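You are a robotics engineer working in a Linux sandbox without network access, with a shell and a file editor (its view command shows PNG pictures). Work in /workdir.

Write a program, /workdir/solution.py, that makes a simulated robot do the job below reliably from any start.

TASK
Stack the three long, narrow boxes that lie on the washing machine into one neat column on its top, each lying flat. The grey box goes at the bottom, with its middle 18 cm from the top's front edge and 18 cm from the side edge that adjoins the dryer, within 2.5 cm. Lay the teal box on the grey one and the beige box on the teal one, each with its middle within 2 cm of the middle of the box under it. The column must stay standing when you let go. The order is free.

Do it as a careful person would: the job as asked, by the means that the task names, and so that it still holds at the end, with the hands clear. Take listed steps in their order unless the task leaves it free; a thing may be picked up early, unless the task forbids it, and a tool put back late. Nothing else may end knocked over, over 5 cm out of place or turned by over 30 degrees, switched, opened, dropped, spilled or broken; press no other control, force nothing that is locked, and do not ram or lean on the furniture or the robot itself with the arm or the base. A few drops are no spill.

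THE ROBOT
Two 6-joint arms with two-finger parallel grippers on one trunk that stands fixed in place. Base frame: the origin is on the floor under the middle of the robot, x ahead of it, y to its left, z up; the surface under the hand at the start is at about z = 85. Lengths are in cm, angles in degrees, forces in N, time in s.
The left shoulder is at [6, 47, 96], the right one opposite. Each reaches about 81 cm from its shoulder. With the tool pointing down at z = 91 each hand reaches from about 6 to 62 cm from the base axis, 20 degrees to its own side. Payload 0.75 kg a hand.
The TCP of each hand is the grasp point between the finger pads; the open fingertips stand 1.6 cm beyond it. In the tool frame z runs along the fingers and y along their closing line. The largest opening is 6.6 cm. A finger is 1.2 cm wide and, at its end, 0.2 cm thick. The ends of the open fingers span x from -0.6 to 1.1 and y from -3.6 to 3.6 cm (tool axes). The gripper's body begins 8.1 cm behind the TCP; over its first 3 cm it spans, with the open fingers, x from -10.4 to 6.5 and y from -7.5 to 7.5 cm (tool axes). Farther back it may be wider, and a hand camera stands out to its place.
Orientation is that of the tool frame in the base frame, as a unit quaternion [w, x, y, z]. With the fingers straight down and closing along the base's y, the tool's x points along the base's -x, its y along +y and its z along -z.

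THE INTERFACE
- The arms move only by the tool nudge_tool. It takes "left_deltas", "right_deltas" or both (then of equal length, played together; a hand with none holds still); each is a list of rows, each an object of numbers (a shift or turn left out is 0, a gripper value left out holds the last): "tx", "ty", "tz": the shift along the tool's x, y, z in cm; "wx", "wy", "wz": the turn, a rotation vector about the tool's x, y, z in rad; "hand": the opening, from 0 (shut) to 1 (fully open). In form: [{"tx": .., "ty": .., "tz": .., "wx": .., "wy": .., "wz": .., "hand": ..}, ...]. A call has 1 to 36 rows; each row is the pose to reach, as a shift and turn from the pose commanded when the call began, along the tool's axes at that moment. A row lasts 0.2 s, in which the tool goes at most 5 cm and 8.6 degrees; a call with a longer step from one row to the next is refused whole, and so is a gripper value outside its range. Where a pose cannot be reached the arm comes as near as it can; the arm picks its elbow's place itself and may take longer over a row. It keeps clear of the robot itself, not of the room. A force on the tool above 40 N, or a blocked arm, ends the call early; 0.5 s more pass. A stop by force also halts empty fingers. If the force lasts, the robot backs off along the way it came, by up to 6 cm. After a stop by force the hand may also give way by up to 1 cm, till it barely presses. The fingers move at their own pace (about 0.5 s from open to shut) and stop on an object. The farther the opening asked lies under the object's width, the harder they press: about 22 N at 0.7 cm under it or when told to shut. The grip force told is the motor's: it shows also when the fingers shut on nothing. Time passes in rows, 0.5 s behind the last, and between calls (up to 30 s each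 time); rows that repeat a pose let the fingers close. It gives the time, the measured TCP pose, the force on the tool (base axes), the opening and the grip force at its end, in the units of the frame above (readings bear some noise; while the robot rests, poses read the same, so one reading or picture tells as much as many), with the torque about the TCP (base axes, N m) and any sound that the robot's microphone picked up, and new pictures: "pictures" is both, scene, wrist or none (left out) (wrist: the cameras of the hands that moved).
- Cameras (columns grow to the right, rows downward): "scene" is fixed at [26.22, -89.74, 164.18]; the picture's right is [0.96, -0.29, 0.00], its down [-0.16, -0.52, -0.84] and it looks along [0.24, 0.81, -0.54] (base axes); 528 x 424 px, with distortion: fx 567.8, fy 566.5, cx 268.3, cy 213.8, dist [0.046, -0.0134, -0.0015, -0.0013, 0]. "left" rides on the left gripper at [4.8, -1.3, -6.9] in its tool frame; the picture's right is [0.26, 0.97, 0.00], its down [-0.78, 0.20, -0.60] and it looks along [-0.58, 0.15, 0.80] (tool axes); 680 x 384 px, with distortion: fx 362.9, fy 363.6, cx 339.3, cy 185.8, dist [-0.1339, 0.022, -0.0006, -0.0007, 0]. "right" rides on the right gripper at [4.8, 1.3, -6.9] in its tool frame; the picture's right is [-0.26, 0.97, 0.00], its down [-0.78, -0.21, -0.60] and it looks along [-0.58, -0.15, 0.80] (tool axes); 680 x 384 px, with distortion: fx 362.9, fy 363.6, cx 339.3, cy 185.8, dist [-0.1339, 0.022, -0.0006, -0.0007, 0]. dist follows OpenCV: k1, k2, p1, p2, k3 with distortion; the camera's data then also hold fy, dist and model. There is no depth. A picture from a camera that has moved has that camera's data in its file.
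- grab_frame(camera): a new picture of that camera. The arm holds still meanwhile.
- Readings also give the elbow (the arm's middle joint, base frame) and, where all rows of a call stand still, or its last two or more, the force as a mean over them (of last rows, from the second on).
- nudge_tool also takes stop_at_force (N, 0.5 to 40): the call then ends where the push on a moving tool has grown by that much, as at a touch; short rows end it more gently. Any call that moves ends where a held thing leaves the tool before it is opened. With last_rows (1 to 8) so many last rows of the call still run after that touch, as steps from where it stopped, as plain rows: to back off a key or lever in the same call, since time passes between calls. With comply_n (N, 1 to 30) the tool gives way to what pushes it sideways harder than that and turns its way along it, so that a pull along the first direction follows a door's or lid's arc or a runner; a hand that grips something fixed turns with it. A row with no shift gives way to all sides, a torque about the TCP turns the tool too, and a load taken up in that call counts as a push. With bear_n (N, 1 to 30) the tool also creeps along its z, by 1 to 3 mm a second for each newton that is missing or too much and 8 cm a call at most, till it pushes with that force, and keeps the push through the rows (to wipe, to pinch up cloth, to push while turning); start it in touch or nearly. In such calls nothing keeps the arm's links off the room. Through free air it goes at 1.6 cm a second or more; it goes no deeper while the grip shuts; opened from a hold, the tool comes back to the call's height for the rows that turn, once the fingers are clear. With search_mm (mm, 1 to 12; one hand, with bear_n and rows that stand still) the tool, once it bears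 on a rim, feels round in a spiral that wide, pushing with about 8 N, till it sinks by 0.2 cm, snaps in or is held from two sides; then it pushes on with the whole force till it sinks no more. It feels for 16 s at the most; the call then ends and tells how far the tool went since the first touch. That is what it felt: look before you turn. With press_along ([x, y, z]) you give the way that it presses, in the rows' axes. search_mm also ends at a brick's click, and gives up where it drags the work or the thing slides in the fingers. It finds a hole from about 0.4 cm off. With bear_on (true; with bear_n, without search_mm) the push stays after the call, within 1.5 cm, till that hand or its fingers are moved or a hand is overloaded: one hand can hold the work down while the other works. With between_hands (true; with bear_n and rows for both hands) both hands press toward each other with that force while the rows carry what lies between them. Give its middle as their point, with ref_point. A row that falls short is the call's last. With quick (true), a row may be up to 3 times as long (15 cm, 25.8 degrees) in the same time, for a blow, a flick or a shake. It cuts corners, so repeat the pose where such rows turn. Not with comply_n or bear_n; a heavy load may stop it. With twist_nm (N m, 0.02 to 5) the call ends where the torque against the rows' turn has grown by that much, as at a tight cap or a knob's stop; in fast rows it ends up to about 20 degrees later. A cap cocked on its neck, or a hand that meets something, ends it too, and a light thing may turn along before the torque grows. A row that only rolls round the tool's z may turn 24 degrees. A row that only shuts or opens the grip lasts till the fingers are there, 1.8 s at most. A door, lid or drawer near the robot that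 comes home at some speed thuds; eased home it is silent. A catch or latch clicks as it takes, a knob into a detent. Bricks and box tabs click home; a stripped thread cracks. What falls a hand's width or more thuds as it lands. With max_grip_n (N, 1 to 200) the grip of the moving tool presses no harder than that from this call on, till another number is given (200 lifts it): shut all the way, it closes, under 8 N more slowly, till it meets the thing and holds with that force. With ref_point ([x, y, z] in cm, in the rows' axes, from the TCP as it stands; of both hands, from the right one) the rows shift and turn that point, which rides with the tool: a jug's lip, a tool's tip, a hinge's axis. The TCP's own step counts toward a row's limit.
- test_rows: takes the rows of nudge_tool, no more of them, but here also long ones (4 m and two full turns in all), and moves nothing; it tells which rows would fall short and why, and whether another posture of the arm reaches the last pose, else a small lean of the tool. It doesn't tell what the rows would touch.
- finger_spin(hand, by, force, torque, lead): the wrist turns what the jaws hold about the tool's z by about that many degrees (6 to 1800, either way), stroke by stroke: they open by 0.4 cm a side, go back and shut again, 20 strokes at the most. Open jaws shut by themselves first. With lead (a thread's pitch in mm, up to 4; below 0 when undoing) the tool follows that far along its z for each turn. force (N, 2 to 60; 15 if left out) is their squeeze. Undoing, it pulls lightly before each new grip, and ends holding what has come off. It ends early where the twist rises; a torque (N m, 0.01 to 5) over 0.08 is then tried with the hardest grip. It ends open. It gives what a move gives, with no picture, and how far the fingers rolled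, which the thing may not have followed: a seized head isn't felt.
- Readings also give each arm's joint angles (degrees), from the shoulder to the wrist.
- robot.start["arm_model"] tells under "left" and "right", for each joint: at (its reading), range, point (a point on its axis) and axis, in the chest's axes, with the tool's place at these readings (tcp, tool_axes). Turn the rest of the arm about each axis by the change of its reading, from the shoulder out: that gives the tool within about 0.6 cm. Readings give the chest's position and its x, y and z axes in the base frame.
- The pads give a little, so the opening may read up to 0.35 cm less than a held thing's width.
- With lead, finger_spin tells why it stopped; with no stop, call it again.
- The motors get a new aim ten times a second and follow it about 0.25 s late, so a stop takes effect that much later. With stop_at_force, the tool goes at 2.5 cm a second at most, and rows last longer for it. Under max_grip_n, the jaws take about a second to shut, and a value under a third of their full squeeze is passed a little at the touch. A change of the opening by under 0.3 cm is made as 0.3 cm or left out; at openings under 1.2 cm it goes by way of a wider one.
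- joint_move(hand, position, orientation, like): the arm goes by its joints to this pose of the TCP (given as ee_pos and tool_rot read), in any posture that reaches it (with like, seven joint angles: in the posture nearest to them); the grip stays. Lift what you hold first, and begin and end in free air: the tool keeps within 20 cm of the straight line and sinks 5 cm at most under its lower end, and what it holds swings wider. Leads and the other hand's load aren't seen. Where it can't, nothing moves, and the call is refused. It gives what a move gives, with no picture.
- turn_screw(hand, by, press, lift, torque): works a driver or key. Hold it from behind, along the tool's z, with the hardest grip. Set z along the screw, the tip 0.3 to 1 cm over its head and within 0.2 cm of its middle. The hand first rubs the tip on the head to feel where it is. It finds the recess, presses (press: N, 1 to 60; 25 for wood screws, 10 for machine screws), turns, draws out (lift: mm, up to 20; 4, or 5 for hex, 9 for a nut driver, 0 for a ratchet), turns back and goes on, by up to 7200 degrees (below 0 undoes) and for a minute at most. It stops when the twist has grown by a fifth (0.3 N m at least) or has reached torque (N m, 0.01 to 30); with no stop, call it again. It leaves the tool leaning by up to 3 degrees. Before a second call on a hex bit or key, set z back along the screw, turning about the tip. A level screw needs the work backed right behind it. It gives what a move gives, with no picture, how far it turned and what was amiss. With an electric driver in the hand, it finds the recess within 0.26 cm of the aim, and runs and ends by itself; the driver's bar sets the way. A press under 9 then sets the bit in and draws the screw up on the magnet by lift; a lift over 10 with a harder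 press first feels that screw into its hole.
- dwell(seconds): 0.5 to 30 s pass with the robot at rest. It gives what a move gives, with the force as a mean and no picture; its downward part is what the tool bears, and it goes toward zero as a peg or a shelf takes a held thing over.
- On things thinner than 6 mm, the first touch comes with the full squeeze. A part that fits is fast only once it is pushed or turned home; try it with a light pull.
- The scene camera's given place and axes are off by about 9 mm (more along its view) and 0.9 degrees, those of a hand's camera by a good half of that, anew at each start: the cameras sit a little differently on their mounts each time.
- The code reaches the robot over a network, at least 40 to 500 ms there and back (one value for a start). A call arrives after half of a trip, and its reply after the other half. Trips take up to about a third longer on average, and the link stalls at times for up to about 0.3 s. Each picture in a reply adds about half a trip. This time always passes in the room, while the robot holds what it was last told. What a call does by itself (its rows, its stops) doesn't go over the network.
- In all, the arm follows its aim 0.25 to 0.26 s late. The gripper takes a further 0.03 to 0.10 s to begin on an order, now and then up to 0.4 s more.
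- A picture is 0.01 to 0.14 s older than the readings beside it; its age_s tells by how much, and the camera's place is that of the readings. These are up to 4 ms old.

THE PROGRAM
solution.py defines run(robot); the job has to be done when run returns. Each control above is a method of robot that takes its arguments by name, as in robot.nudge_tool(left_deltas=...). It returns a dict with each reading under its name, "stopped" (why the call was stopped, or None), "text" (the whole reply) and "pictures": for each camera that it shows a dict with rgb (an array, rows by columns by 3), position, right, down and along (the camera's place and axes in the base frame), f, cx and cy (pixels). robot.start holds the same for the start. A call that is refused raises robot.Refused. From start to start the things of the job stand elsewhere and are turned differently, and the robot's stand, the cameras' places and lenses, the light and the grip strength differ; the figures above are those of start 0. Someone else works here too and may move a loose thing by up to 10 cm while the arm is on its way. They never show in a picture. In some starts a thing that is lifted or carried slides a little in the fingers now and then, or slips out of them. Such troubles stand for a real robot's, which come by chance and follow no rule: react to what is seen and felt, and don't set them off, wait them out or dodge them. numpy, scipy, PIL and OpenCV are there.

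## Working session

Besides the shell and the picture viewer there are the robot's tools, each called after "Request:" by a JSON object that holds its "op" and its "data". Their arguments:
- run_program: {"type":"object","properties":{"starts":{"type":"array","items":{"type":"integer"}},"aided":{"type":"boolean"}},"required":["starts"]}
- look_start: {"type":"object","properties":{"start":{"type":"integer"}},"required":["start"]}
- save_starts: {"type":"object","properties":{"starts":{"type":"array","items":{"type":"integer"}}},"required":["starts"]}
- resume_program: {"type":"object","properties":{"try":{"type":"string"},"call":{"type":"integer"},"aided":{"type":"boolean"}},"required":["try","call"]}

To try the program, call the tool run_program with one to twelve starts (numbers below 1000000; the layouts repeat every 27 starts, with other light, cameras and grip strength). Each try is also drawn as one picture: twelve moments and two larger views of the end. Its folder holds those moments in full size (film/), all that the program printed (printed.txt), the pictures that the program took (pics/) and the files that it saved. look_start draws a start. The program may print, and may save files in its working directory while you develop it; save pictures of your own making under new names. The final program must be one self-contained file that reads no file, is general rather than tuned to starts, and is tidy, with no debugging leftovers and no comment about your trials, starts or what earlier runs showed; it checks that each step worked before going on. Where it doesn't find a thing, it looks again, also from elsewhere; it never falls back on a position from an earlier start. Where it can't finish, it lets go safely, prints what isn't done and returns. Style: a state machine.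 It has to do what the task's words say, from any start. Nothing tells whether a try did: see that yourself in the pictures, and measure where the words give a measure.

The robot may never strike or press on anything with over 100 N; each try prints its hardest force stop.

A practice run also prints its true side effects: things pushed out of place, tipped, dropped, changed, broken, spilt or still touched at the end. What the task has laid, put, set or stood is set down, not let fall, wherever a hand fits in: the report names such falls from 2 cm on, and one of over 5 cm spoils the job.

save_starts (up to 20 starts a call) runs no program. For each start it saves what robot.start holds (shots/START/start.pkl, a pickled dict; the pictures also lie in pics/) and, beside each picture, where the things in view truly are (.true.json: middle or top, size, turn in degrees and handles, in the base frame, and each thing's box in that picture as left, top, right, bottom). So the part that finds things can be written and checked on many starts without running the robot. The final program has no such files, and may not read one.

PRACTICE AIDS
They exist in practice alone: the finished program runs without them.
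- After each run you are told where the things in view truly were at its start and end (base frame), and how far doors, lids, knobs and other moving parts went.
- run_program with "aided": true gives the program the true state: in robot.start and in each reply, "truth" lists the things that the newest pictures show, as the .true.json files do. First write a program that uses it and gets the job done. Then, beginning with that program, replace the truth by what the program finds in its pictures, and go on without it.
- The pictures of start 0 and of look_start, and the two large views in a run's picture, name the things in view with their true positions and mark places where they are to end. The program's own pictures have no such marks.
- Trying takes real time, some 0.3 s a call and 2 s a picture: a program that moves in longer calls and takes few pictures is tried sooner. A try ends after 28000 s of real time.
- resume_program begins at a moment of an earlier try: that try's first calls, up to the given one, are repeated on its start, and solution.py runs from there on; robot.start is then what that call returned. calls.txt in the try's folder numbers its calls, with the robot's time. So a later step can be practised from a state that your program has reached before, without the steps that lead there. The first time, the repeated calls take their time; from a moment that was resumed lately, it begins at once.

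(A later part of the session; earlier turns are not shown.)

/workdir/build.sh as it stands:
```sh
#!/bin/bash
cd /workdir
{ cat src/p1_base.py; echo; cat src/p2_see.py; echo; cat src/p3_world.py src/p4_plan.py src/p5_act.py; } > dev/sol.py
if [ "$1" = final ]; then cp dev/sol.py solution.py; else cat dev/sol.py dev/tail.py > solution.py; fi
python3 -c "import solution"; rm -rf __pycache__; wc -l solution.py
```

```bash
cd /workdir && ./build.sh final && wc -l solution.py && sed -n 1,420p solution.py
```

```text
1432 solution.py
1432 solution.py
"""Stack three long boxes (grey, teal, beige) into a column on a washing machine.

Seeing:   the edges of the boxes, of the machine's top and of the fingers are
          fitted to the pictures.  This also corrects the poses of the cameras,
          and so of the hands.
Planning: the column stands near the end of the arms' reach, so each move picks
          an arm and a slant of the hand.  A box that no arm can bring in one go
          is first put down where one can.
Acting:   a state machine moves one box at a time, looks again after each move
          and goes on from what it sees.

Lengths are in cm and angles in rad.  Poses are 4 x 4 matrices in the base frame.
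"""
from collections import namedtuple
from enum import Enum, auto
from itertools import chain, product

import cv2
import numpy as np
from scipy.spatial.transform import Rotation

DEG = np.pi / 180
UP = np.array([0.0, 0.0, 1.0])

# The job
ORDER = ("grey", "teal", "beige")
FROM_FRONT = FROM_SIDE = 18.0
TOLERANCE = (2.5, 2.0, 2.0)
BOX_HALF = np.array([15.5, 2.5, 2.5])
BOX_HEIGHT = 2 * BOX_HALF[2]
TOP_HALF = np.array([27.5, 30.0, 0.0])
TOP_Z = 85.0

# The robot
FINGERS_DOWN = np.diag([-1.0, 1.0, -1.0])
FULL_OPENING = 6.6
HAND_LENGTH = 20.0      # from the wrist's centre to the TCP
ARM_LENGTH = 60.6       # from the shoulder to the wrist's centre
REACH = 60.0            # the same with the elbow still a little bent
SAG = 4.0               # how far a loaded hand may trail its command on the way up
DRAG = 0.7              # how far it may trail on the way down
DRAG_LIFT = 3.0         # of the command while a box is drawn along the top
FINGERTIP = 1.6         # beyond the TCP
CLEARANCE = 2.5         # of a carried box over what it passes
GRIP_FORCE = 13.0       # holds a carton without denting it
FINGER_OUTLINE = np.array([[1.46, 4.55, -1.0], [0.98, 3.29, 1.6],
                           [-0.04, 3.27, 1.6], [-1.62, 3.69, -3.0]])


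# --------------------------------------------------------------------------- geometry

def frame(rotation=np.eye(3), origin=(0.0, 0.0, 0.0)):
    pose = np.eye(4)
    pose[:3, :3], pose[:3, 3] = rotation, origin
    return pose


def turn(vector):
    return Rotation.from_rotvec(vector).as_matrix()


def flat_pose(x, y, z, yaw):
    return frame(turn(yaw * UP), (x, y, z))


def yaw_of(pose):
    return np.arctan2(pose[1, 0], pose[0, 0])


def tilt_of(pose):
    return np.arccos(np.clip(pose[2, 2], -1.0, 1.0))


def skew_between(a, b):
    """The angle between the long axes of two boxes, seen from above."""
    return abs((yaw_of(a) - yaw_of(b) + np.pi / 2) % np.pi - np.pi / 2)


def offset_between(a, b):
    return np.linalg.norm(a[:2, 3] - b[:2, 3])


def level_z(level):
    """The height of the middle of a box that has so many boxes under it."""
    return TOP_Z + (level + 0.5) * BOX_HEIGHT


def level_of(pose):
    return int(round((pose[2, 3] - level_z(0)) / BOX_HEIGHT))


def is_flat(pose):
    return tilt_of(pose) < 2.5 * DEG


def laid_flat(pose, level):
    return flat_pose(*pose[:2, 3], level_z(max(level, 0)), yaw_of(pose))


def normalised(pose):
    """The same box with its x pointing away from the robot and its z up; levelled if it lies flat."""
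    twins = [pose @ frame(turn(half * np.pi * UP) @ turn([quarter * np.pi / 2, 0, 0]))
             for half, quarter in product(range(2), range(4))]
    pose = max(twins, key=lambda twin: twin[0, 0] + twin[2, 2])
    return laid_flat(pose, level_of(pose)) if is_flat(pose) else pose


def without(things, name):
    return [thing for other, thing in things.items() if other != name]


def transform(pose, points):
    return points @ pose[:3, :3].T + pose[:3, 3]


def to_local(pose, points):
    return (points - pose[:3, 3]) @ pose[:3, :3]


def displaced(pose, step):
    """The pose shifted by step[:3] and turned about its own origin by step[3:]."""
    return frame(turn(step[3:]) @ pose[:3, :3], pose[:3, 3] + step[:3])


def displacement(a, b):
    """The step that takes pose a to pose b."""
    return np.r_[b[:3, 3] - a[:3, 3], Rotation.from_matrix(b[:3, :3] @ a[:3, :3].T).as_rotvec()]


def is_near(a, b, distance, angle):
    step = displacement(a, b)
    return np.linalg.norm(step[:3]) < distance and np.linalg.norm(step[3:]) < angle


def shifted(pose, vector):
    return frame(pose[:3, :3], pose[:3, 3] + vector)


def between(a, b, share):
    return displaced(a, share * displacement(a, b))


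def unit(vectors):
    return vectors / (np.linalg.norm(vectors, axis=-1, keepdims=True) + 1e-12)


def ramp(values, low, high):
    return np.clip((values - low) / (high - low), 0.0, 1.0)


def spread(shift, angle):
    """Standard deviations of a pose that is free in all six ways."""
    return np.array([shift] * 3 + [angle] * 3)


def flat_spread(shift, angle):
    """Standard deviations of a pose that can only slide and turn on a level surface."""
    return np.array([shift, shift, 1e-4, 1e-6, 1e-6, angle])


FIXED = spread(1e-4, 1e-6)


def box_distance(pose, points, axes=3):
    """Signed distance of points from a box; with axes=2, from its footprint."""
    beyond = (np.abs(to_local(pose, points)) - BOX_HALF)[..., :axes]
    return np.linalg.norm(np.maximum(beyond, 0.0), axis=-1) + np.minimum(beyond.max(axis=-1), 0.0)


def rests_on(upper, lower):
    return level_of(upper) == level_of(lower) + 1 and box_distance(lower, upper[:3, 3], 2) < 0.5


BOX_RIM = np.array([[x, y, 0.0] for x in np.linspace(-1, 1, 21) for y in (-1, 0, 1)]) * BOX_HALF


def gap_between(a, b):
    """The gap between the footprints of two boxes, below zero where they overlap."""
    return min(box_distance(a, transform(b, BOX_RIM), 2).min(),
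               box_distance(b, transform(a, BOX_RIM), 2).min())


def cuts_through(a, b):
    return box_distance(a, transform(b, BOX_RIM)).min() < -1.2



# --------------------------------------------------------------------------- edge models

def edge_samples(start, end, face, outward, count):
    """Rows of (point, direction, normal of the face, way out of the face) along an edge."""
    points = start + np.outer(np.linspace(0.08, 0.92, count), end - start)
    return np.stack(np.broadcast_arrays(points, unit(end - start), face, outward), axis=1)


def cuboid_samples(half, faces, spacing):
    rows = []
    for face in faces:
        for outward in (*np.eye(3), *-np.eye(3)):
            if face @ outward == 0:
                along = np.cross(face, outward) * half
                middle = (face + outward) * half
                count = max(6, int(2 * np.linalg.norm(along) / spacing))
                rows.append(edge_samples(middle - along, middle + along, face, outward, count))
    return np.concatenate(rows)


def finger_corners(opening):
    """The outline of each finger as the hand's camera sees it, in the tool frame."""
    one = FINGER_OUTLINE + [0.0, (opening - FULL_OPENING) / 2, 0.0]
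    return one, one * [1, -1, 1]


def finger_samples(opening):
    rows = []
    for corners in finger_corners(opening):
        for start, end in zip(corners, corners[1:]):
            outward = unit((start + end) / 2 - corners.mean(axis=0))
            rows.append(edge_samples(start, end, UP, outward, 14))
    return np.concatenate(rows)


BOX_SAMPLES = cuboid_samples(BOX_HALF, (*np.eye(3), *-np.eye(3)), 1.0)
TOP_SAMPLES = cuboid_samples(TOP_HALF, (UP,), 1.5)


class Placed:
    """Something whose pose is estimated: `prior` and `sigma` tell what is expected of it."""

    def __init__(self, pose, sigma):
        self.expect(pose, sigma)

    def expect(self, pose, sigma):
        self.pose = self.prior = pose
        self.sigma = sigma


class Body(Placed):
    """A thing with straight edges; its name is that of the colour map in which it stands out."""

    def __init__(self, name, samples, pose, sigma):
        super().__init__(pose, sigma)
        self.name, self.samples = name, samples
        self.is_box = name in ORDER

    def hides(self, eye, points):
        """Which of the points lie behind this box, seen from the eye."""
        half = BOX_HALF + [0.3, 0.3, -0.15]
        start = to_local(self.pose, eye)
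        ray = to_local(self.pose, points) - start + 1e-9
        a, b = (-half - start) / ray, (half - start) / ray
        enter, leave = np.minimum(a, b).max(axis=1), np.maximum(a, b).min(axis=1)
        return (enter < leave) & (enter < 1.0) & (leave > 0.0)


# --------------------------------------------------------------------------- pictures

Outline = namedtuple("Outline", "index points pixels normals")
Edges = namedtuple("Edges", "index points slopes offsets found")


def camera_pose(picture):
    axes = np.array([picture["right"], picture["down"], picture["along"]]).T
    return frame(Rotation.from_matrix(axes).as_matrix(), picture["position"])


class View(Placed):
    """A picture with its camera, its colour maps and the pixels that the robot blocks."""

    def __init__(self, name, picture):
        super().__init__(camera_pose(picture), spread(1.2, 0.55 * DEG))
        self.name = name
        self.focal = np.array([picture["f"], picture.get("fy", picture["f"])])
        self.centre = np.array([picture["cx"], picture["cy"]])
        self.distortion = picture.get("dist", np.zeros(5))
        self.rgb = cv2.GaussianBlur(np.asarray(picture["rgb"], np.float32), (0, 0), 0.8)
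        self.blocked = np.zeros(self.rgb.shape[:2], np.uint8)
        self.maps, self.likeness = {}, {}

    def project(self, points):
        """Pixels of the points; those behind the camera land far outside the picture."""
        local = to_local(self.pose, points)
        depth = np.maximum(local[..., 2], 1e-3)
        x, y = np.clip(local[..., 0] / depth, -4, 4), np.clip(local[..., 1] / depth, -4, 4)
        k1, k2, p1, p2, k3 = self.distortion
        r2 = np.minimum(x * x + y * y, 2.0)
        radial = 1 + r2 * (k1 + r2 * (k2 + r2 * k3))
        bent = (x * radial + 2 * p1 * x * y + p2 * (r2 + 2 * x * x),
                y * radial + 2 * p2 * x * y + p1 * (r2 + 2 * y * y))
        return np.stack(bent, axis=-1) * self.focal + self.centre

    @staticmethod
    def read(image, pixels, outside=0):
        """The image's values at a two-dimensional array of pixels."""
        return cv2.remap(image, pixels.astype(np.float32), None, cv2.INTER_LINEAR,
                         borderMode=cv2.BORDER_CONSTANT, borderValue=outside)

    def is_free(self, pixels):
        return self.read(self.blocked, pixels, outside=255) == 0

    def block_spheres(self, spheres):
        depths = to_local(self.pose, spheres[:, :3])[:, 2]
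        for pixel, depth, radius in zip(self.project(spheres[:, :3]), depths, spheres[:, 3]):
            if depth > 2 * radius:
                size = int(self.focal[0] * radius / depth)
                cv2.circle(self.blocked, tuple(map(int, pixel)), size, 255, -1)

    def block_fingers(self, tool, opening):
        for corners in finger_corners(opening):
            upper, tip_a, tip_b, lower = self.project(transform(tool, corners))
            wedge = np.array([tip_a + 900 * unit(upper - tip_a), tip_a,
                              tip_b, tip_b + 900 * unit(lower - tip_b)]).astype(np.int32)
            cv2.fillPoly(self.blocked, [wedge], 255)
            cv2.polylines(self.blocked, [wedge], True, 255, 11)

    def white(self, points):
        """The colour of the machine's top: that of the brighter ones among the points."""
        pixels = self.project(points)
        colours = self.read(self.rgb, pixels)[self.is_free(pixels)]
        if len(colours) < 100:
            colours = self.rgb[::4, ::4].reshape(-1, 3)
        brightness = colours.sum(axis=1)
        low, high = np.percentile(brightness, [70, 92])
        return np.median(colours[(brightness >= low) & (brightness <= high)], axis=0)

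    def make_maps(self, white):
        """For each kind of thing, a map that drops by one or more across its outline."""
        red, green, blue = np.log((self.rgb + 10) / (white + 10)).astype(np.float32).transpose(2, 0, 1)
        teal = ramp(green - red, 0.1, 0.4)
        overexposed = ramp(self.rgb[..., 0], 246, 254)      # there, little is left of a colour
        beige = ramp((red - blue) * (1 + 2 * overexposed), 0.15, 0.38)
        neutral = (1 - teal) * (1 - ramp(red - blue, 0.22, 0.38))
        self.maps = {"teal": teal, "beige": beige, "grey": neutral * np.clip(-green, 0, 2) / 0.3,
                     "top": blue / 0.12, "fingers": np.clip(-green, 0.5, 1.6) / 0.4}
        self.likeness = {"teal": teal, "beige": beige, "top": ramp(blue, -0.25, -0.1),
                         "grey": neutral * ramp(-green, 0.12, 0.3) * (1 - ramp(-green, 1.3, 1.7))}

    def outline(self, body, bodies):
        """The samples on a body's silhouette that no other box hides."""
        rows = body.samples @ body.pose[:3, :3].T
        points, eye = rows[:, 0] + body.pose[:3, 3], self.pose[:3, 3]
        keep = to_local(self.pose, points)[:, 2] > 1.0
        if body.is_box:
            facing = np.einsum("nk,njk->nj", eye - points, rows[:, 2:])
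            keep &= (facing[:, 0] > 0) & (facing[:, 1] <= 0)
        for other in bodies:
            if other.is_box and other.name != body.name:
                keep &= ~other.hides(eye, points)
        index = np.flatnonzero(keep)
        rows, points = rows[index], points[index]
        pixels = self.project(points)
        normals = unit(self.project(points + 0.05 * rows[:, 1]) - pixels)[:, ::-1] * [1, -1]
        outward = self.project(points + 0.05 * rows[:, 3]) - pixels
        return Outline(index, points, pixels, normals * np.sign((normals * outward).sum(axis=1))[:, None])

    def contrast(self, name, pixels, normals, width):
        """How well the samples of each trial outline part the thing from its surroundings."""
        inner, outer = pixels - width * normals, pixels + width * normals
        drop = self.read(self.maps[name], inner) - self.read(self.maps[name], outer)
        return np.where(self.is_free(inner) & self.is_free(outer), np.clip(drop, -0.3, 1.0), 0.4)

    def is_sharp(self, pixels, normals):
        """Which of the edges are those of things; a shadow's edge is soft."""
        steps = np.array([-3.5, -2.5, -0.5, 0.5, 2.5, 3.5])
        colours = self.read(self.rgb, pixels[:, None] + steps[:, None] * normals[:, None])
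        inner, middle, outer = np.linalg.norm(colours[:, ::2] - colours[:, 1::2], axis=2).T
        return np.minimum(inner, outer) < 0.4 * middle

    def edges(self, body, bodies, radius):
        """The body's edges in the picture, within the radius (pixels) of where they are expected."""
        index, points, pixels, normals = self.outline(body, bodies)
        if not len(index):
            return Edges(index, points, points, np.zeros(0), np.zeros(0, bool))
        steps = np.arange(-radius - 2.0, radius + 2.01, 0.5)
        lines = pixels[:, None] + steps[:, None] * normals[:, None]
        colours, feature = self.read(self.rgb, lines), self.read(self.maps[body.name], lines)
        gate = np.clip(feature[:, :-6] - feature[:, 6:], 0.0, 0.4) / 0.4
        response = gate * np.linalg.norm(colours[:, 4:-2] - colours[:, 2:-4], axis=2)
        peak = response[:, 1:-1].argmax(axis=1) + 1
        before, best, after = (response[np.arange(len(peak)), peak + k] for k in (-1, 0, 1))
        found = (best >= before) & (best >= after) & (best > 2.5)
        fraction = 0.25 * (before - after) / np.minimum(before - 2 * best + after, -1e-6)
        offsets = np.where(found, steps[peak + 3] + fraction, 0.0)
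        found &= self.is_sharp(pixels + offsets[:, None] * normals, normals)
        slopes = np.stack([((self.project(points + 0.01 * axis) - pixels) * normals).sum(axis=1) / 0.01
                           for axis in np.eye(3)], axis=1)
        free = self.is_free(lines).all(axis=1)
        return Edges(index[free], points[free], slopes[free], offsets[free], found[free])


# --------------------------------------------------------------------------- fitting

class Support(namedtuple("Support", "found visible")):
    """How many samples of an outline lie on an edge, and how many could."""

    @property
    def merit(self):
        return self.found - 0.7 * (self.visible - self.found)


def align(mover, views, bodies, others, widths, trials, slack=1.0):
    """Search the pose of one view or body around its prior, from coarse to fine."""
    random = np.random.default_rng(0)
    sigma = slack * mover.sigma
    mean, covariance = np.zeros(6), np.diag(sigma ** 2)
    for width in widths:
        mover.pose = displaced(mover.prior, mean)
        steps = random.multivariate_normal(mean, covariance, trials)
        turns = turn(steps[:, 3:]) @ turn(mean[3:]).T
        origin, origins = mover.pose[:3, 3], mover.prior[:3, 3] + steps[:, None, :3]
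        scores = -((steps / sigma) ** 2).sum(axis=1)
        for view in views:
            for body in bodies:
                _, points, _, normals = view.outline(body, others)
                if not len(points):
                    continue
                if mover is view:
                    points = (points - origins) @ turns + origin
                else:
                    points = (points - origin) @ turns.transpose(0, 2, 1) + origins
```

```bash
cd /workdir && sed -n 420,900p solution.py
```

```text
                    points = (points - origin) @ turns.transpose(0, 2, 1) + origins
                scores += view.contrast(body.name, view.project(points), normals, width).sum(axis=1)
        best = steps[np.argsort(-scores)[:trials // 14]]
        mean = best.mean(axis=0)
        covariance = 1.6 * np.cov(best.T) + np.diag((0.02 * sigma) ** 2)
    mover.pose = displaced(mover.prior, mean)


def refine(movers, views, bodies, others, radii=(3, 2, 2)):
    """Adjust the movers' poses together till the bodies' outlines lie on the pictures' edges."""
    weights = np.concatenate([mover.sigma ** -2.0 for mover in movers])
    for radius in radii:
        blocks, offsets = [np.zeros((0, len(weights)))], [np.zeros(0)]
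        for view in views:
            for body in bodies:
                edges = view.edges(body, others, radius)
                points, slopes = edges.points[edges.found], edges.slopes[edges.found]
                block = np.zeros((len(points), len(movers), 6))
                for k, mover in enumerate(movers):
                    if mover is view or mover is body:
                        rows = np.c_[slopes, np.cross(points - mover.pose[:3, 3], slopes)]
                        block[:, k] = rows if mover is body else -rows
                blocks.append(block.reshape(len(points), len(weights)))
                offsets.append(edges.offsets[edges.found])
        slopes, offsets = np.concatenate(blocks), np.concatenate(offsets)
        strayed = np.concatenate([displacement(mover.prior, mover.pose) for mover in movers])
        step = np.zeros(len(weights))
        for _ in range(4):
            weighted = slopes.T * (0.4 / (1 + (offsets - slopes @ step) ** 2))
            information = weighted @ slopes + np.diag(weights)
            step = np.linalg.solve(information, weighted @ offsets - weights * strayed)
        for mover, part in zip(movers, step.reshape(-1, 6)):
            mover.pose = displaced(mover.pose, part)


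def support(body, views, others, chosen=None):
    """How many of the body's visible samples (of the chosen ones, if given) lie on an edge."""
    found = visible = 0
    for view in views:
        edges = view.edges(body, others, 2)
        counted = np.ones(len(edges.index), bool) if chosen is None else chosen[edges.index]
        found += int((edges.found & (np.abs(edges.offsets) < 1.5) & counted).sum())
        visible += int(counted.sum())
    return Support(found, visible)


def confirms(seen, share, count):
    return seen.found >= max(count, share * seen.visible)


def evidence(body, views, others):
    return support(body, views, others).merit


CELL = 0.5
GRID = np.stack(np.meshgrid(np.arange(10, 100, CELL), np.arange(-60, 70, CELL), [0.0], indexing="ij"),
                axis=-1)[:, :, 0]


def likeness_at(name, views, points):
    """How much the points look like the named thing, averaged over the views that show them."""
    total, count = 0.003, 0.01
    for view in views:
        pixels = view.project(points)
        free = view.is_free(pixels)
        total, count = total + free * view.read(view.likeness[name], pixels), count + free
    return (total / count).astype(np.float32)


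def box_kernel(yaw):
    """A filter that answers to a box's upper face with something else around it."""
    axis = np.arange(-20, 20.1, CELL)
    cells = np.stack(np.meshgrid(axis, axis, [0.0], indexing="ij"), axis=-1)[:, :, 0]
    along, across, _ = np.abs(cells @ turn(yaw * UP)).transpose(2, 0, 1)
    inside = (along < BOX_HALF[0]) & (across < BOX_HALF[1] - 0.3)
    sides = (along < BOX_HALF[0]) & (np.abs(across - BOX_HALF[1] - 1.8) < 1.3)
    ends = (np.abs(along - BOX_HALF[0] - 1.8) < 1.3) & (across < BOX_HALF[1])
    return (inside / inside.sum() - 0.6 * sides / sides.sum() - 0.3 * ends / ends.sum()).astype(np.float32)


YAWS = np.arange(-88, 90, 4) * DEG
KERNELS = [box_kernel(yaw) for yaw in YAWS]


def ground_for_boxes(views, top):
    """Where a box's middle may lie: on the top or, as long as that isn't known, amid white."""
    if top is not None:
        return (np.abs(to_local(top, GRID)[..., :2]) < TOP_HALF[:2] + 2.5).all(axis=-1)
    white = likeness_at("top", views, GRID + TOP_Z * UP)
    return cv2.blur(white, (int(36 / CELL), int(44 / CELL)), borderType=cv2.BORDER_CONSTANT) > 0.28


def search_box(name, views, level, ground, count):
    """The likeliest places of a box that lies flat at this level."""
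    likeness = likeness_at(name, views, GRID + (level_z(level) + BOX_HALF[2]) * UP)
    answers = np.array([cv2.filter2D(likeness, -1, kernel) * ground for kernel in KERNELS])
    poses = []
    while len(poses) < count and answers.max() > 0.2:
        k, i, j = np.unravel_index(answers.argmax(), answers.shape)
        poses.append(flat_pose(*GRID[i, j, :2], level_z(level), YAWS[k]))
        answers[:, box_distance(poses[-1], GRID, 2) < 0.0] = 0.0
    return poses

# --------------------------------------------------------------------------- keeping track

AHEAD = GRID[40:130:3, 80:200:3] + TOP_Z * UP
BOX_ENDS = np.abs(BOX_SAMPLES[:, 1, 0]) < 0.5
TOP_EDGES = [TOP_SAMPLES[:, 3] @ outward > 0.5 for outward in (*np.eye(3)[:2], *-np.eye(3)[:2])]
IN_HAND = np.array([1.5, 0.7, 0.7, 2 * DEG, 5 * DEG, 2.5 * DEG])
LEANING = np.array([1.5, 1.2, 1.0, 8 * DEG, 4 * DEG, 3 * DEG])
TILTS = np.array([[0, 10, 0], [0, -10, 0], [30, 0, 0], [-30, 0, 0]]) * DEG
# Searches for a box's outline: a step aside, since shadows mislead, and the widths in pixels.
BOX_SEARCHES = ((0.0, ()), (0.0, (9, 7, 5, 4, 3, 2)), *((aside, (3, 2, 2, 2)) for aside in (0.0, -1.6, 1.6)))


def is_seen(body, views, others):
    return (confirms(support(body, views, others), 0.5, 25)
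            and confirms(support(body, views, others, BOX_ENDS), 0.25, 4))


def is_gone(body, views, others):
    found, visible = support(body, views, others)
    return visible >= 40 and found < 0.4 * visible


def best_of(bodies, views, others):
    return max(filter(None, bodies), key=lambda body: evidence(body, views, others), default=None)


def better_of(usual, rival, margin, views, others):
    """The usual body, unless there is none or the views speak for its rival by this margin."""
    if usual and rival and evidence(rival, views, others) < evidence(usual, views, others) + margin:
        return usual
    return rival or usual


def fit_box(name, guesses, sigma, views, others):
    """The box near one of the guessed poses that the views show best; None if they show none."""
    bodies = []
    for pose, (aside, widths) in product(guesses, BOX_SEARCHES):
        body = Body(name, BOX_SAMPLES, shifted(pose, aside * pose[:3, 1]), sigma)
        align(body, views, [body], others, widths, 200)
        refine([body], views, [body], others)
        if is_seen(body, views, others) and not any(cuts_through(body.pose, other.pose) for other in others):
            bodies.append(body)
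    return best_of(bodies, views, others)


def may_lean(pose, others, top, margin):
    """Whether a box lies so near another one, or its middle so near the top's edge, that it could tilt."""
    return (any(gap_between(pose, other.pose) < margin for other in others)
            or (np.abs(to_local(top, pose[:3, 3])[:2]) > TOP_HALF[:2] - margin).any())


def search_leaning(name, views, others, top):
    """The box where it lies tilted; None if the views show no such thing."""
    ground = ground_for_boxes(views, top)
    places = search_box(name, views, 0.2, ground, 2) + search_box(name, views, 1.0, ground, 1)
    guesses = [place @ frame(turn(tilt)) for place in places if may_lean(place, others, top, 4.0) for tilt in TILTS]
    body = fit_box(name, guesses, LEANING, views, others)
    if (body and not is_flat(normalised(body.pose)) and may_lean(body.pose, others, top, 1.5)
            and confirms(support(body, views, others), 0.65, 0)):
        return body
    return None


def view_support(view, bodies):
    return Support(*np.sum([support(body, [view], bodies) for body in bodies], axis=0))


def fit_view(view, bodies):
    """Search the pose of a hand's camera, ever more widely, till the bodies fit its picture well."""
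    boxes = [body for body in bodies if body.is_box]
    best, best_seen = view.pose, view_support(view, bodies)
    for slack, guides in product((1.0, 1.5, 2.2, 3.0), (bodies, boxes)):
        if confirms(best_seen, 0.85, 30):
            break
        align(view, [view], guides, boxes, (16, 14, 12, 10, 8, 6, 5, 4, 3, 2), 500, slack)
        refine([view], [view], bodies, boxes, (4, 3, 2))
        seen = view_support(view, bodies)
        if seen.merit > best_seen.merit:
            best, best_seen = view.pose, seen
    view.pose = best


def fit_top(views, boxes):
    """The machine's top: the large white rectangle on which the boxes lie."""
    middles = np.array([box.pose[:2, 3] for box in boxes])
    low, high = middles.max(axis=0) - TOP_HALF[:2], middles.min(axis=0) + TOP_HALF[:2]
    sigma = flat_spread(4.0, 2 * DEG)
    sigma[1] = 1.5
    tops = []
    for x, y in product(np.linspace(low[0] + 14, high[0] - 14, 4), np.arange(low[1] + 2, high[1], 3.0)):
        top = Body("top", TOP_SAMPLES, flat_pose(x, y, TOP_Z, 0.0), sigma)
        align(top, views, [top], boxes, (12, 9, 6, 4, 3), 150)
        refine([top], views, [top], boxes, (5, 3))
        tops.append(top)
    top = best_of(tops, views, boxes)
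    top.expect(top.pose, flat_spread(3.0, 3 * DEG))
    return top


def grey_place(top, views):
    """The first box's place, by the side beyond which another white top lies; None if that is unclear."""
    strip = np.array([[[x, TOP_HALF[1] + y, 0.0] for x in range(-22, 23, 2)] for y in range(5, 12)])
    left, right = (likeness_at("top", views, transform(top, strip * [1, side, 1])).mean() for side in (1, -1))
    if abs(left - right) < 0.15:
        return None
    side = np.sign(left - right)
    return top @ frame(origin=(FROM_FRONT - TOP_HALF[0], side * (TOP_HALF[1] - FROM_SIDE), BOX_HALF[2]))


class Sight:
    """Keeps track of the machine's top and the boxes with the three cameras."""

    def __init__(self, robot, arms):
        self.robot, self.arms = robot, arms
        self.whites = {}
        self.scene_camera = self.top = self.goal = None
        self.boxes = {}
        self.fallen = set()     # boxes that slipped, and so may not lie flat

    def take(self, camera):
        picture = self.robot.grab_frame(camera=camera)["pictures"][camera]
        view = View(camera, picture)
        view.make_maps(self.whites.setdefault(camera, view.white(AHEAD)))
        if camera in self.arms:
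            self.arms[camera].place_view(view)
        elif self.scene_camera is not None:
            view.expect(self.scene_camera, FIXED)
        for hand, arm in self.arms.items():
            if hand != camera:
                view.block_spheres(arm.spheres())
        return view

    def is_covered(self, name):
        return any(rests_on(other, self.boxes[name]) for other in without(self.boxes, name))

    def search(self, name, views, others):
        """Look for a box wherever it could lie: on the top, on or under another box, or tilted."""
        ground = ground_for_boxes(views, self.top)
        places, sigma = search_box(name, views, 0, ground, 5), flat_spread(1.2, 3 * DEG)
        if self.top is None:
            sigma[2] = 1.0      # the scene camera's distance is not known yet
            return fit_box(name, places, sigma, views, others)
        for other in others:
            level = level_of(other.pose)
            places += search_box(name, views, level + 1, box_distance(other.pose, GRID, 2) < 0.5, 1)
            if level > 0:
                places.append(laid_flat(other.pose, level - 1))
        flat = fit_box(name, places, sigma, views, others)
        if name not in self.fallen or flat and confirms(support(flat, views, others), 0.75, 0):
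            return flat
        return better_of(flat, search_leaning(name, views, others, self.top), 25, views, others)

    def believed(self):
        return [Body(name, BOX_SAMPLES, pose, FIXED) for name, pose in self.boxes.items()]

    def locate_boxes(self, views, believed):
        """The boxes that the views show, and those that are hidden from them and taken to be unmoved."""
        bodies, seen, hidden = {body.name: body for body in believed}, [], []
        levels = {name: level_of(body.pose) for name, body in bodies.items()}
        for name in sorted(reversed(ORDER), key=lambda name: -levels.get(name, 0)):
            old, others = bodies.pop(name, None), list(bodies.values())
            covered = old and any(rests_on(other.pose, old.pose) for other in others)
            body = old and fit_box(name, [old.pose], flat_spread(0.8, 2 * DEG), views, others)
            if covered:
                body = better_of(old, body, 10, views, others)
            elif not (body and confirms(support(body, views, others), 0.65, 0)):
                body = better_of(body or old, self.search(name, views, others), 10, views, others)
            if body and body is not old:
                seen.append(body)
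                bodies[name] = body
            elif old and (covered or not is_gone(old, views, others)):
                hidden.append(old)
                bodies[name] = old
        return seen, hidden

    def discover(self, views):
        """Find the boxes, the top and the scene camera's true pose; tells whether that worked."""
        scene, *hands = views
        boxes = []
        for shown in ([scene], views):
            boxes, _ = self.locate_boxes(shown, boxes)
            if not boxes:
                return False
            for box in boxes:
                box.prior, box.sigma = laid_flat(box.pose, 0), flat_spread(3.0, 5 * DEG)
            refine(shown + boxes, shown, boxes, boxes, (6, 4, 3))
            for view in hands:
                fit_view(view, boxes)
            refine(views + boxes, views, boxes, boxes, (4, 3, 2))
        if len(boxes) < len(ORDER):
            return False
        top = fit_top(views, boxes)
        self.settle(views, boxes + [top], [])
        goal = grey_place(top.pose, views)
        if goal is None or not all(confirms(support(top, views, boxes, edge), 0.4, 12) for edge in TOP_EDGES):
            return False
        self.scene_camera, self.top, self.goal = scene.pose, top.pose, goal
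        self.accept(hands, boxes, [top])
        return True

    def track(self, views, needed):
        """Find the boxes again; tells whether the needed ones were seen and no other one is lost."""
        hands, top = views[1:], Body("top", TOP_SAMPLES, self.top, FIXED)
        for view in hands:
            fit_view(view, self.believed() + [top])
        seen, hidden = self.locate_boxes(views, self.believed())
        for box in seen:
            pose = normalised(box.pose)
            box.expect(pose, flat_spread(3.0, 5 * DEG) if is_flat(pose) else LEANING)
        self.settle(views, seen, hidden + [top])
        self.accept(hands, seen, hidden + [top])
        return (len(seen + hidden) == len(ORDER)
                and all(box.name not in needed or self.is_covered(box.name) for box in hidden))

    @staticmethod
    def settle(views, loose, fixed):
        """Fit the cameras and the loose bodies to one another."""
        bodies = loose + fixed
        for view in views[1:]:
            fit_view(view, bodies)
        refine(views + loose, views, bodies, bodies, (5, 4, 3, 2, 2))

    def accept(self, hands, boxes, others):
        """Keep the poses of these boxes, and of the hands whose pictures fit."""
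        self.boxes.update({box.name: normalised(box.pose) for box in boxes})
        for view in hands:
            if confirms(view_support(view, boxes + others), 0.45, 30):
                self.arms[view.name].learn(view.pose)

    def observe(self, needed=ORDER):
        """Look with all cameras; tells whether the needed boxes are found."""
        views = [self.take(camera) for camera in ("scene", *self.arms)]
        return self.discover(views) if self.top is None else self.track(views, needed)

    def views_of(self, hand):
        """New views from the two cameras that see this hand at work."""
        return [self.take(camera) for camera in ("scene", *self.arms) if camera != hand]

    def has_moved(self, name, views, bodies):
        """Whether the views clearly show the box at another place, which is then kept."""
        old = Body(name, BOX_SAMPLES, self.boxes[name], FIXED)
        others = [body for body in bodies if body.name != name]
        if self.is_covered(name) or fit_box(name, [old.pose], flat_spread(0.4, DEG), views, others):
            return False
        new = better_of(old, self.search(name, views, others), 30, views, others)
        if offset_between(new.pose, old.pose) < 2.0 or not confirms(support(new, views, others), 0.6, 45):
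            return False
        self.boxes[name] = normalised(new.pose)
        return True

    def watch_held(self, name, expected, hand):
        """The pose of a held box, and whether another box has moved."""
        views, lying = self.views_of(hand), [body for body in self.believed() if body.name != name]
        held = fit_box(name, [expected], IN_HAND, views, lying) or Body(name, BOX_SAMPLES, expected, FIXED)
        return held.pose, any([self.has_moved(body.name, views, lying + [held]) for body in lying])


# --------------------------------------------------------------------------- planning

Move = namedtuple("Move", "hand name source target grasp lifted ease final", defaults=[False])


def grasp_pose(offset, pitch):
    """The tool's pose in the frame of a box that it grips so far before its middle."""
    headroom = 6.4 * np.cos(pitch) - 5.4 * np.sin(pitch)    # of the hand's camera over the TCP
    camera_over_box = offset < 10
    depth = np.clip(headroom - 1.2, 1.2, 2.2) if camera_over_box else 2.0
    return frame(turn([0.0, -pitch, 0.0]) @ FINGERS_DOWN, (-offset, 0.0, BOX_HALF[2] - depth))


def touch_pose(offset, pitch):
    """The same for fingertips that are about to press on its upper face."""
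    return frame(turn([0.0, -pitch, 0.0]) @ FINGERS_DOWN, (-offset, 0.0, BOX_HALF[2] + FINGERTIP + 0.5))


# Grasps in order of preference.  A box hangs level only when it is held at its middle.
LIFTING = np.array([grasp_pose(offset, pitch * DEG)
                    for offset, pitch in ((0, 25), (0, 29), (0, 33), (0, 15), (0.8, 33), (0, 0))])
PINCHES = ((7, 25), (10.5, 25), (10.5, 35), (13, 35), (13, 45), (13, 52), (4, 25), (-8, 15), (13, 10))
DRAGGING = np.array([grasp_pose(offset, pitch * DEG) for offset, pitch in PINCHES]
                    + [touch_pose(offset, pitch * DEG) for offset, pitch in ((6, 20), (11, 25), (13, 35))])
HAND_POINTS = np.array([[x, side * y, z] for side in (-1, 1) for x, y, z in (
    (0.3, 3.6, 1.6), (1.4, 4.7, -1.0), (-1.0, 4.7, -1.0), (1.5, 6.0, -4.0), (-1.5, 6.0, -4.0),
    (2.0, 7.4, -7.0), (-2.0, 7.4, -7.0), (3.0, 7.5, -8.1), (3.0, 4.5, -8.1), (3.0, 7.5, -11.0),
    (5.4, 1.3, -6.4), (6.5, 2.0, -8.1), (-10.4, 2.0, -8.1), (4.0, 3.0, -15.0), (5.0, 3.0, -20.0))])
AMPLE = 3.0             # ease beyond this counts for nothing
TIGHT = 1.2             # a move with less ease is made only for want of another


def finger_depth(grasp):
    """How far the fingertips reach down beside the box."""
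    return BOX_HALF[2] - grasp[2, 3] + FINGERTIP


def wrist_of(tools):
    return tools[..., :3, 3] - HAND_LENGTH * tools[..., :3, 2]


def spare_reach(shoulder, tools, lift=0.0):
    return REACH - np.linalg.norm(wrist_of(tools) + lift * UP - shoulder, axis=-1)


def within_reach(shoulder, tool, spare=0.0):
    """The pose drawn toward the shoulder, at the same height, till so much reach is to spare."""
    way = wrist_of(tool) - shoulder
    excess = np.linalg.norm(way[:2]) - np.sqrt((REACH - spare) ** 2 - way[2] ** 2)
    return shifted(tool, -max(excess, 0.0) * unit(way * [1, 1, 0]))


def lean_of(shoulder, tool):
    """How far the upper arm leans forward to hold the tool at this pose."""
    way = wrist_of(tool) - shoulder
    return np.arccos(unit(way)[2]) - np.arccos(min(np.linalg.norm(way) / ARM_LENGTH, 1.0))


def raised(shoulder, tool, height, most=0.7):
    """The pose so much higher, and drawn back along the box till the shoulder joint does the lifting.

    That joint sticks when it turns round, so it must come from above all the way down.
    """
    back = unit(np.cross(UP, tool[:3, 1]))
    span = max(height, 3.0)
    for slant in np.linspace(0.0, most, 15):
        way = UP + slant * back
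        if lean_of(shoulder, tool) - lean_of(shoulder, shifted(tool, span * way)) > 0.8 * DEG * span:
            break
    return shifted(tool, height * way)


def through(corners, stride):
    """Poses that lead from the first corner through the others, none over a stride from the last."""
    poses = []
    for start, end in zip(corners, corners[1:]):
        step = displacement(start, end)
        count = int(np.ceil(max(np.linalg.norm(step[:3]), np.linalg.norm(step[3:]) / (2 * DEG), 0.1) / stride))
        poses += [displaced(start, step * k / count) for k in range(1, count + 1)]
    return poses


def route(shoulder, start, end, height, slant=0.35):
    """Poses that go up to the height (at this slant at most), across and down.

    In a nearly straight arm, friction reads as a great force.  So the route keeps the elbow bent
    between its ends, and is slow where it cannot.
    """
    corners = [start, raised(shoulder, start, max(height - start[2, 3], 0.0), slant),
               raised(shoulder, end, max(height - end[2, 3], 0.0)), end]
    poses = [start]
    for pose in through(corners, 2.5):
        from_ends = min(np.linalg.norm((pose - corner)[:3, 3]) for corner in (start, end))
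        leg = np.array([poses[-1], within_reach(shoulder, pose, 3.5 * ramp(from_ends, 5.0, 11.0))])
        poses += through(leg, 3.5 if spare_reach(shoulder, leg).min() > 2.5 else 1.0)
    return poses[1:]


def carry_route(shoulder, start, goal, hold, top, others):
    """The lowest route to just over the goal on which the box (at `hold` in the tool frame) clears the others.

    Near the top's front edge the box goes straight up, so that it would not fall over the edge.
    """
    from_front = to_local(top, start[:3, 3])[0] + TOP_HALF[0]
    slant, level = 0.35 * ramp(from_front, 9.0, 14.0), level_of(goal @ hold)
    while True:
        height = level_z(level) + (goal - goal @ hold)[2, 3] + SAG + CLEARANCE
        path = route(shoulder, start, raised(shoulder, goal, CLEARANCE), height, slant)
        if all(gap_between(tool @ hold, other) > (1.5 if level_of(other) == level else 6.5)
               for other in others if level_of(other) >= level for tool in path):
            return path
        level += 1


class Planner:
    """Chooses the next move.  The `ease` of a move is its least margin of reach or room."""

    def __init__(self, shoulders, top, goal, boxes, built):
        self.shoulders, self.top, self.goal, self.boxes, self.built = shoulders, top, goal, boxes, built
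        self.waiting = ORDER[built:]
        self.column = [boxes[name] for name in ORDER[:built]] or [self.foot_of_column(goal)]
```

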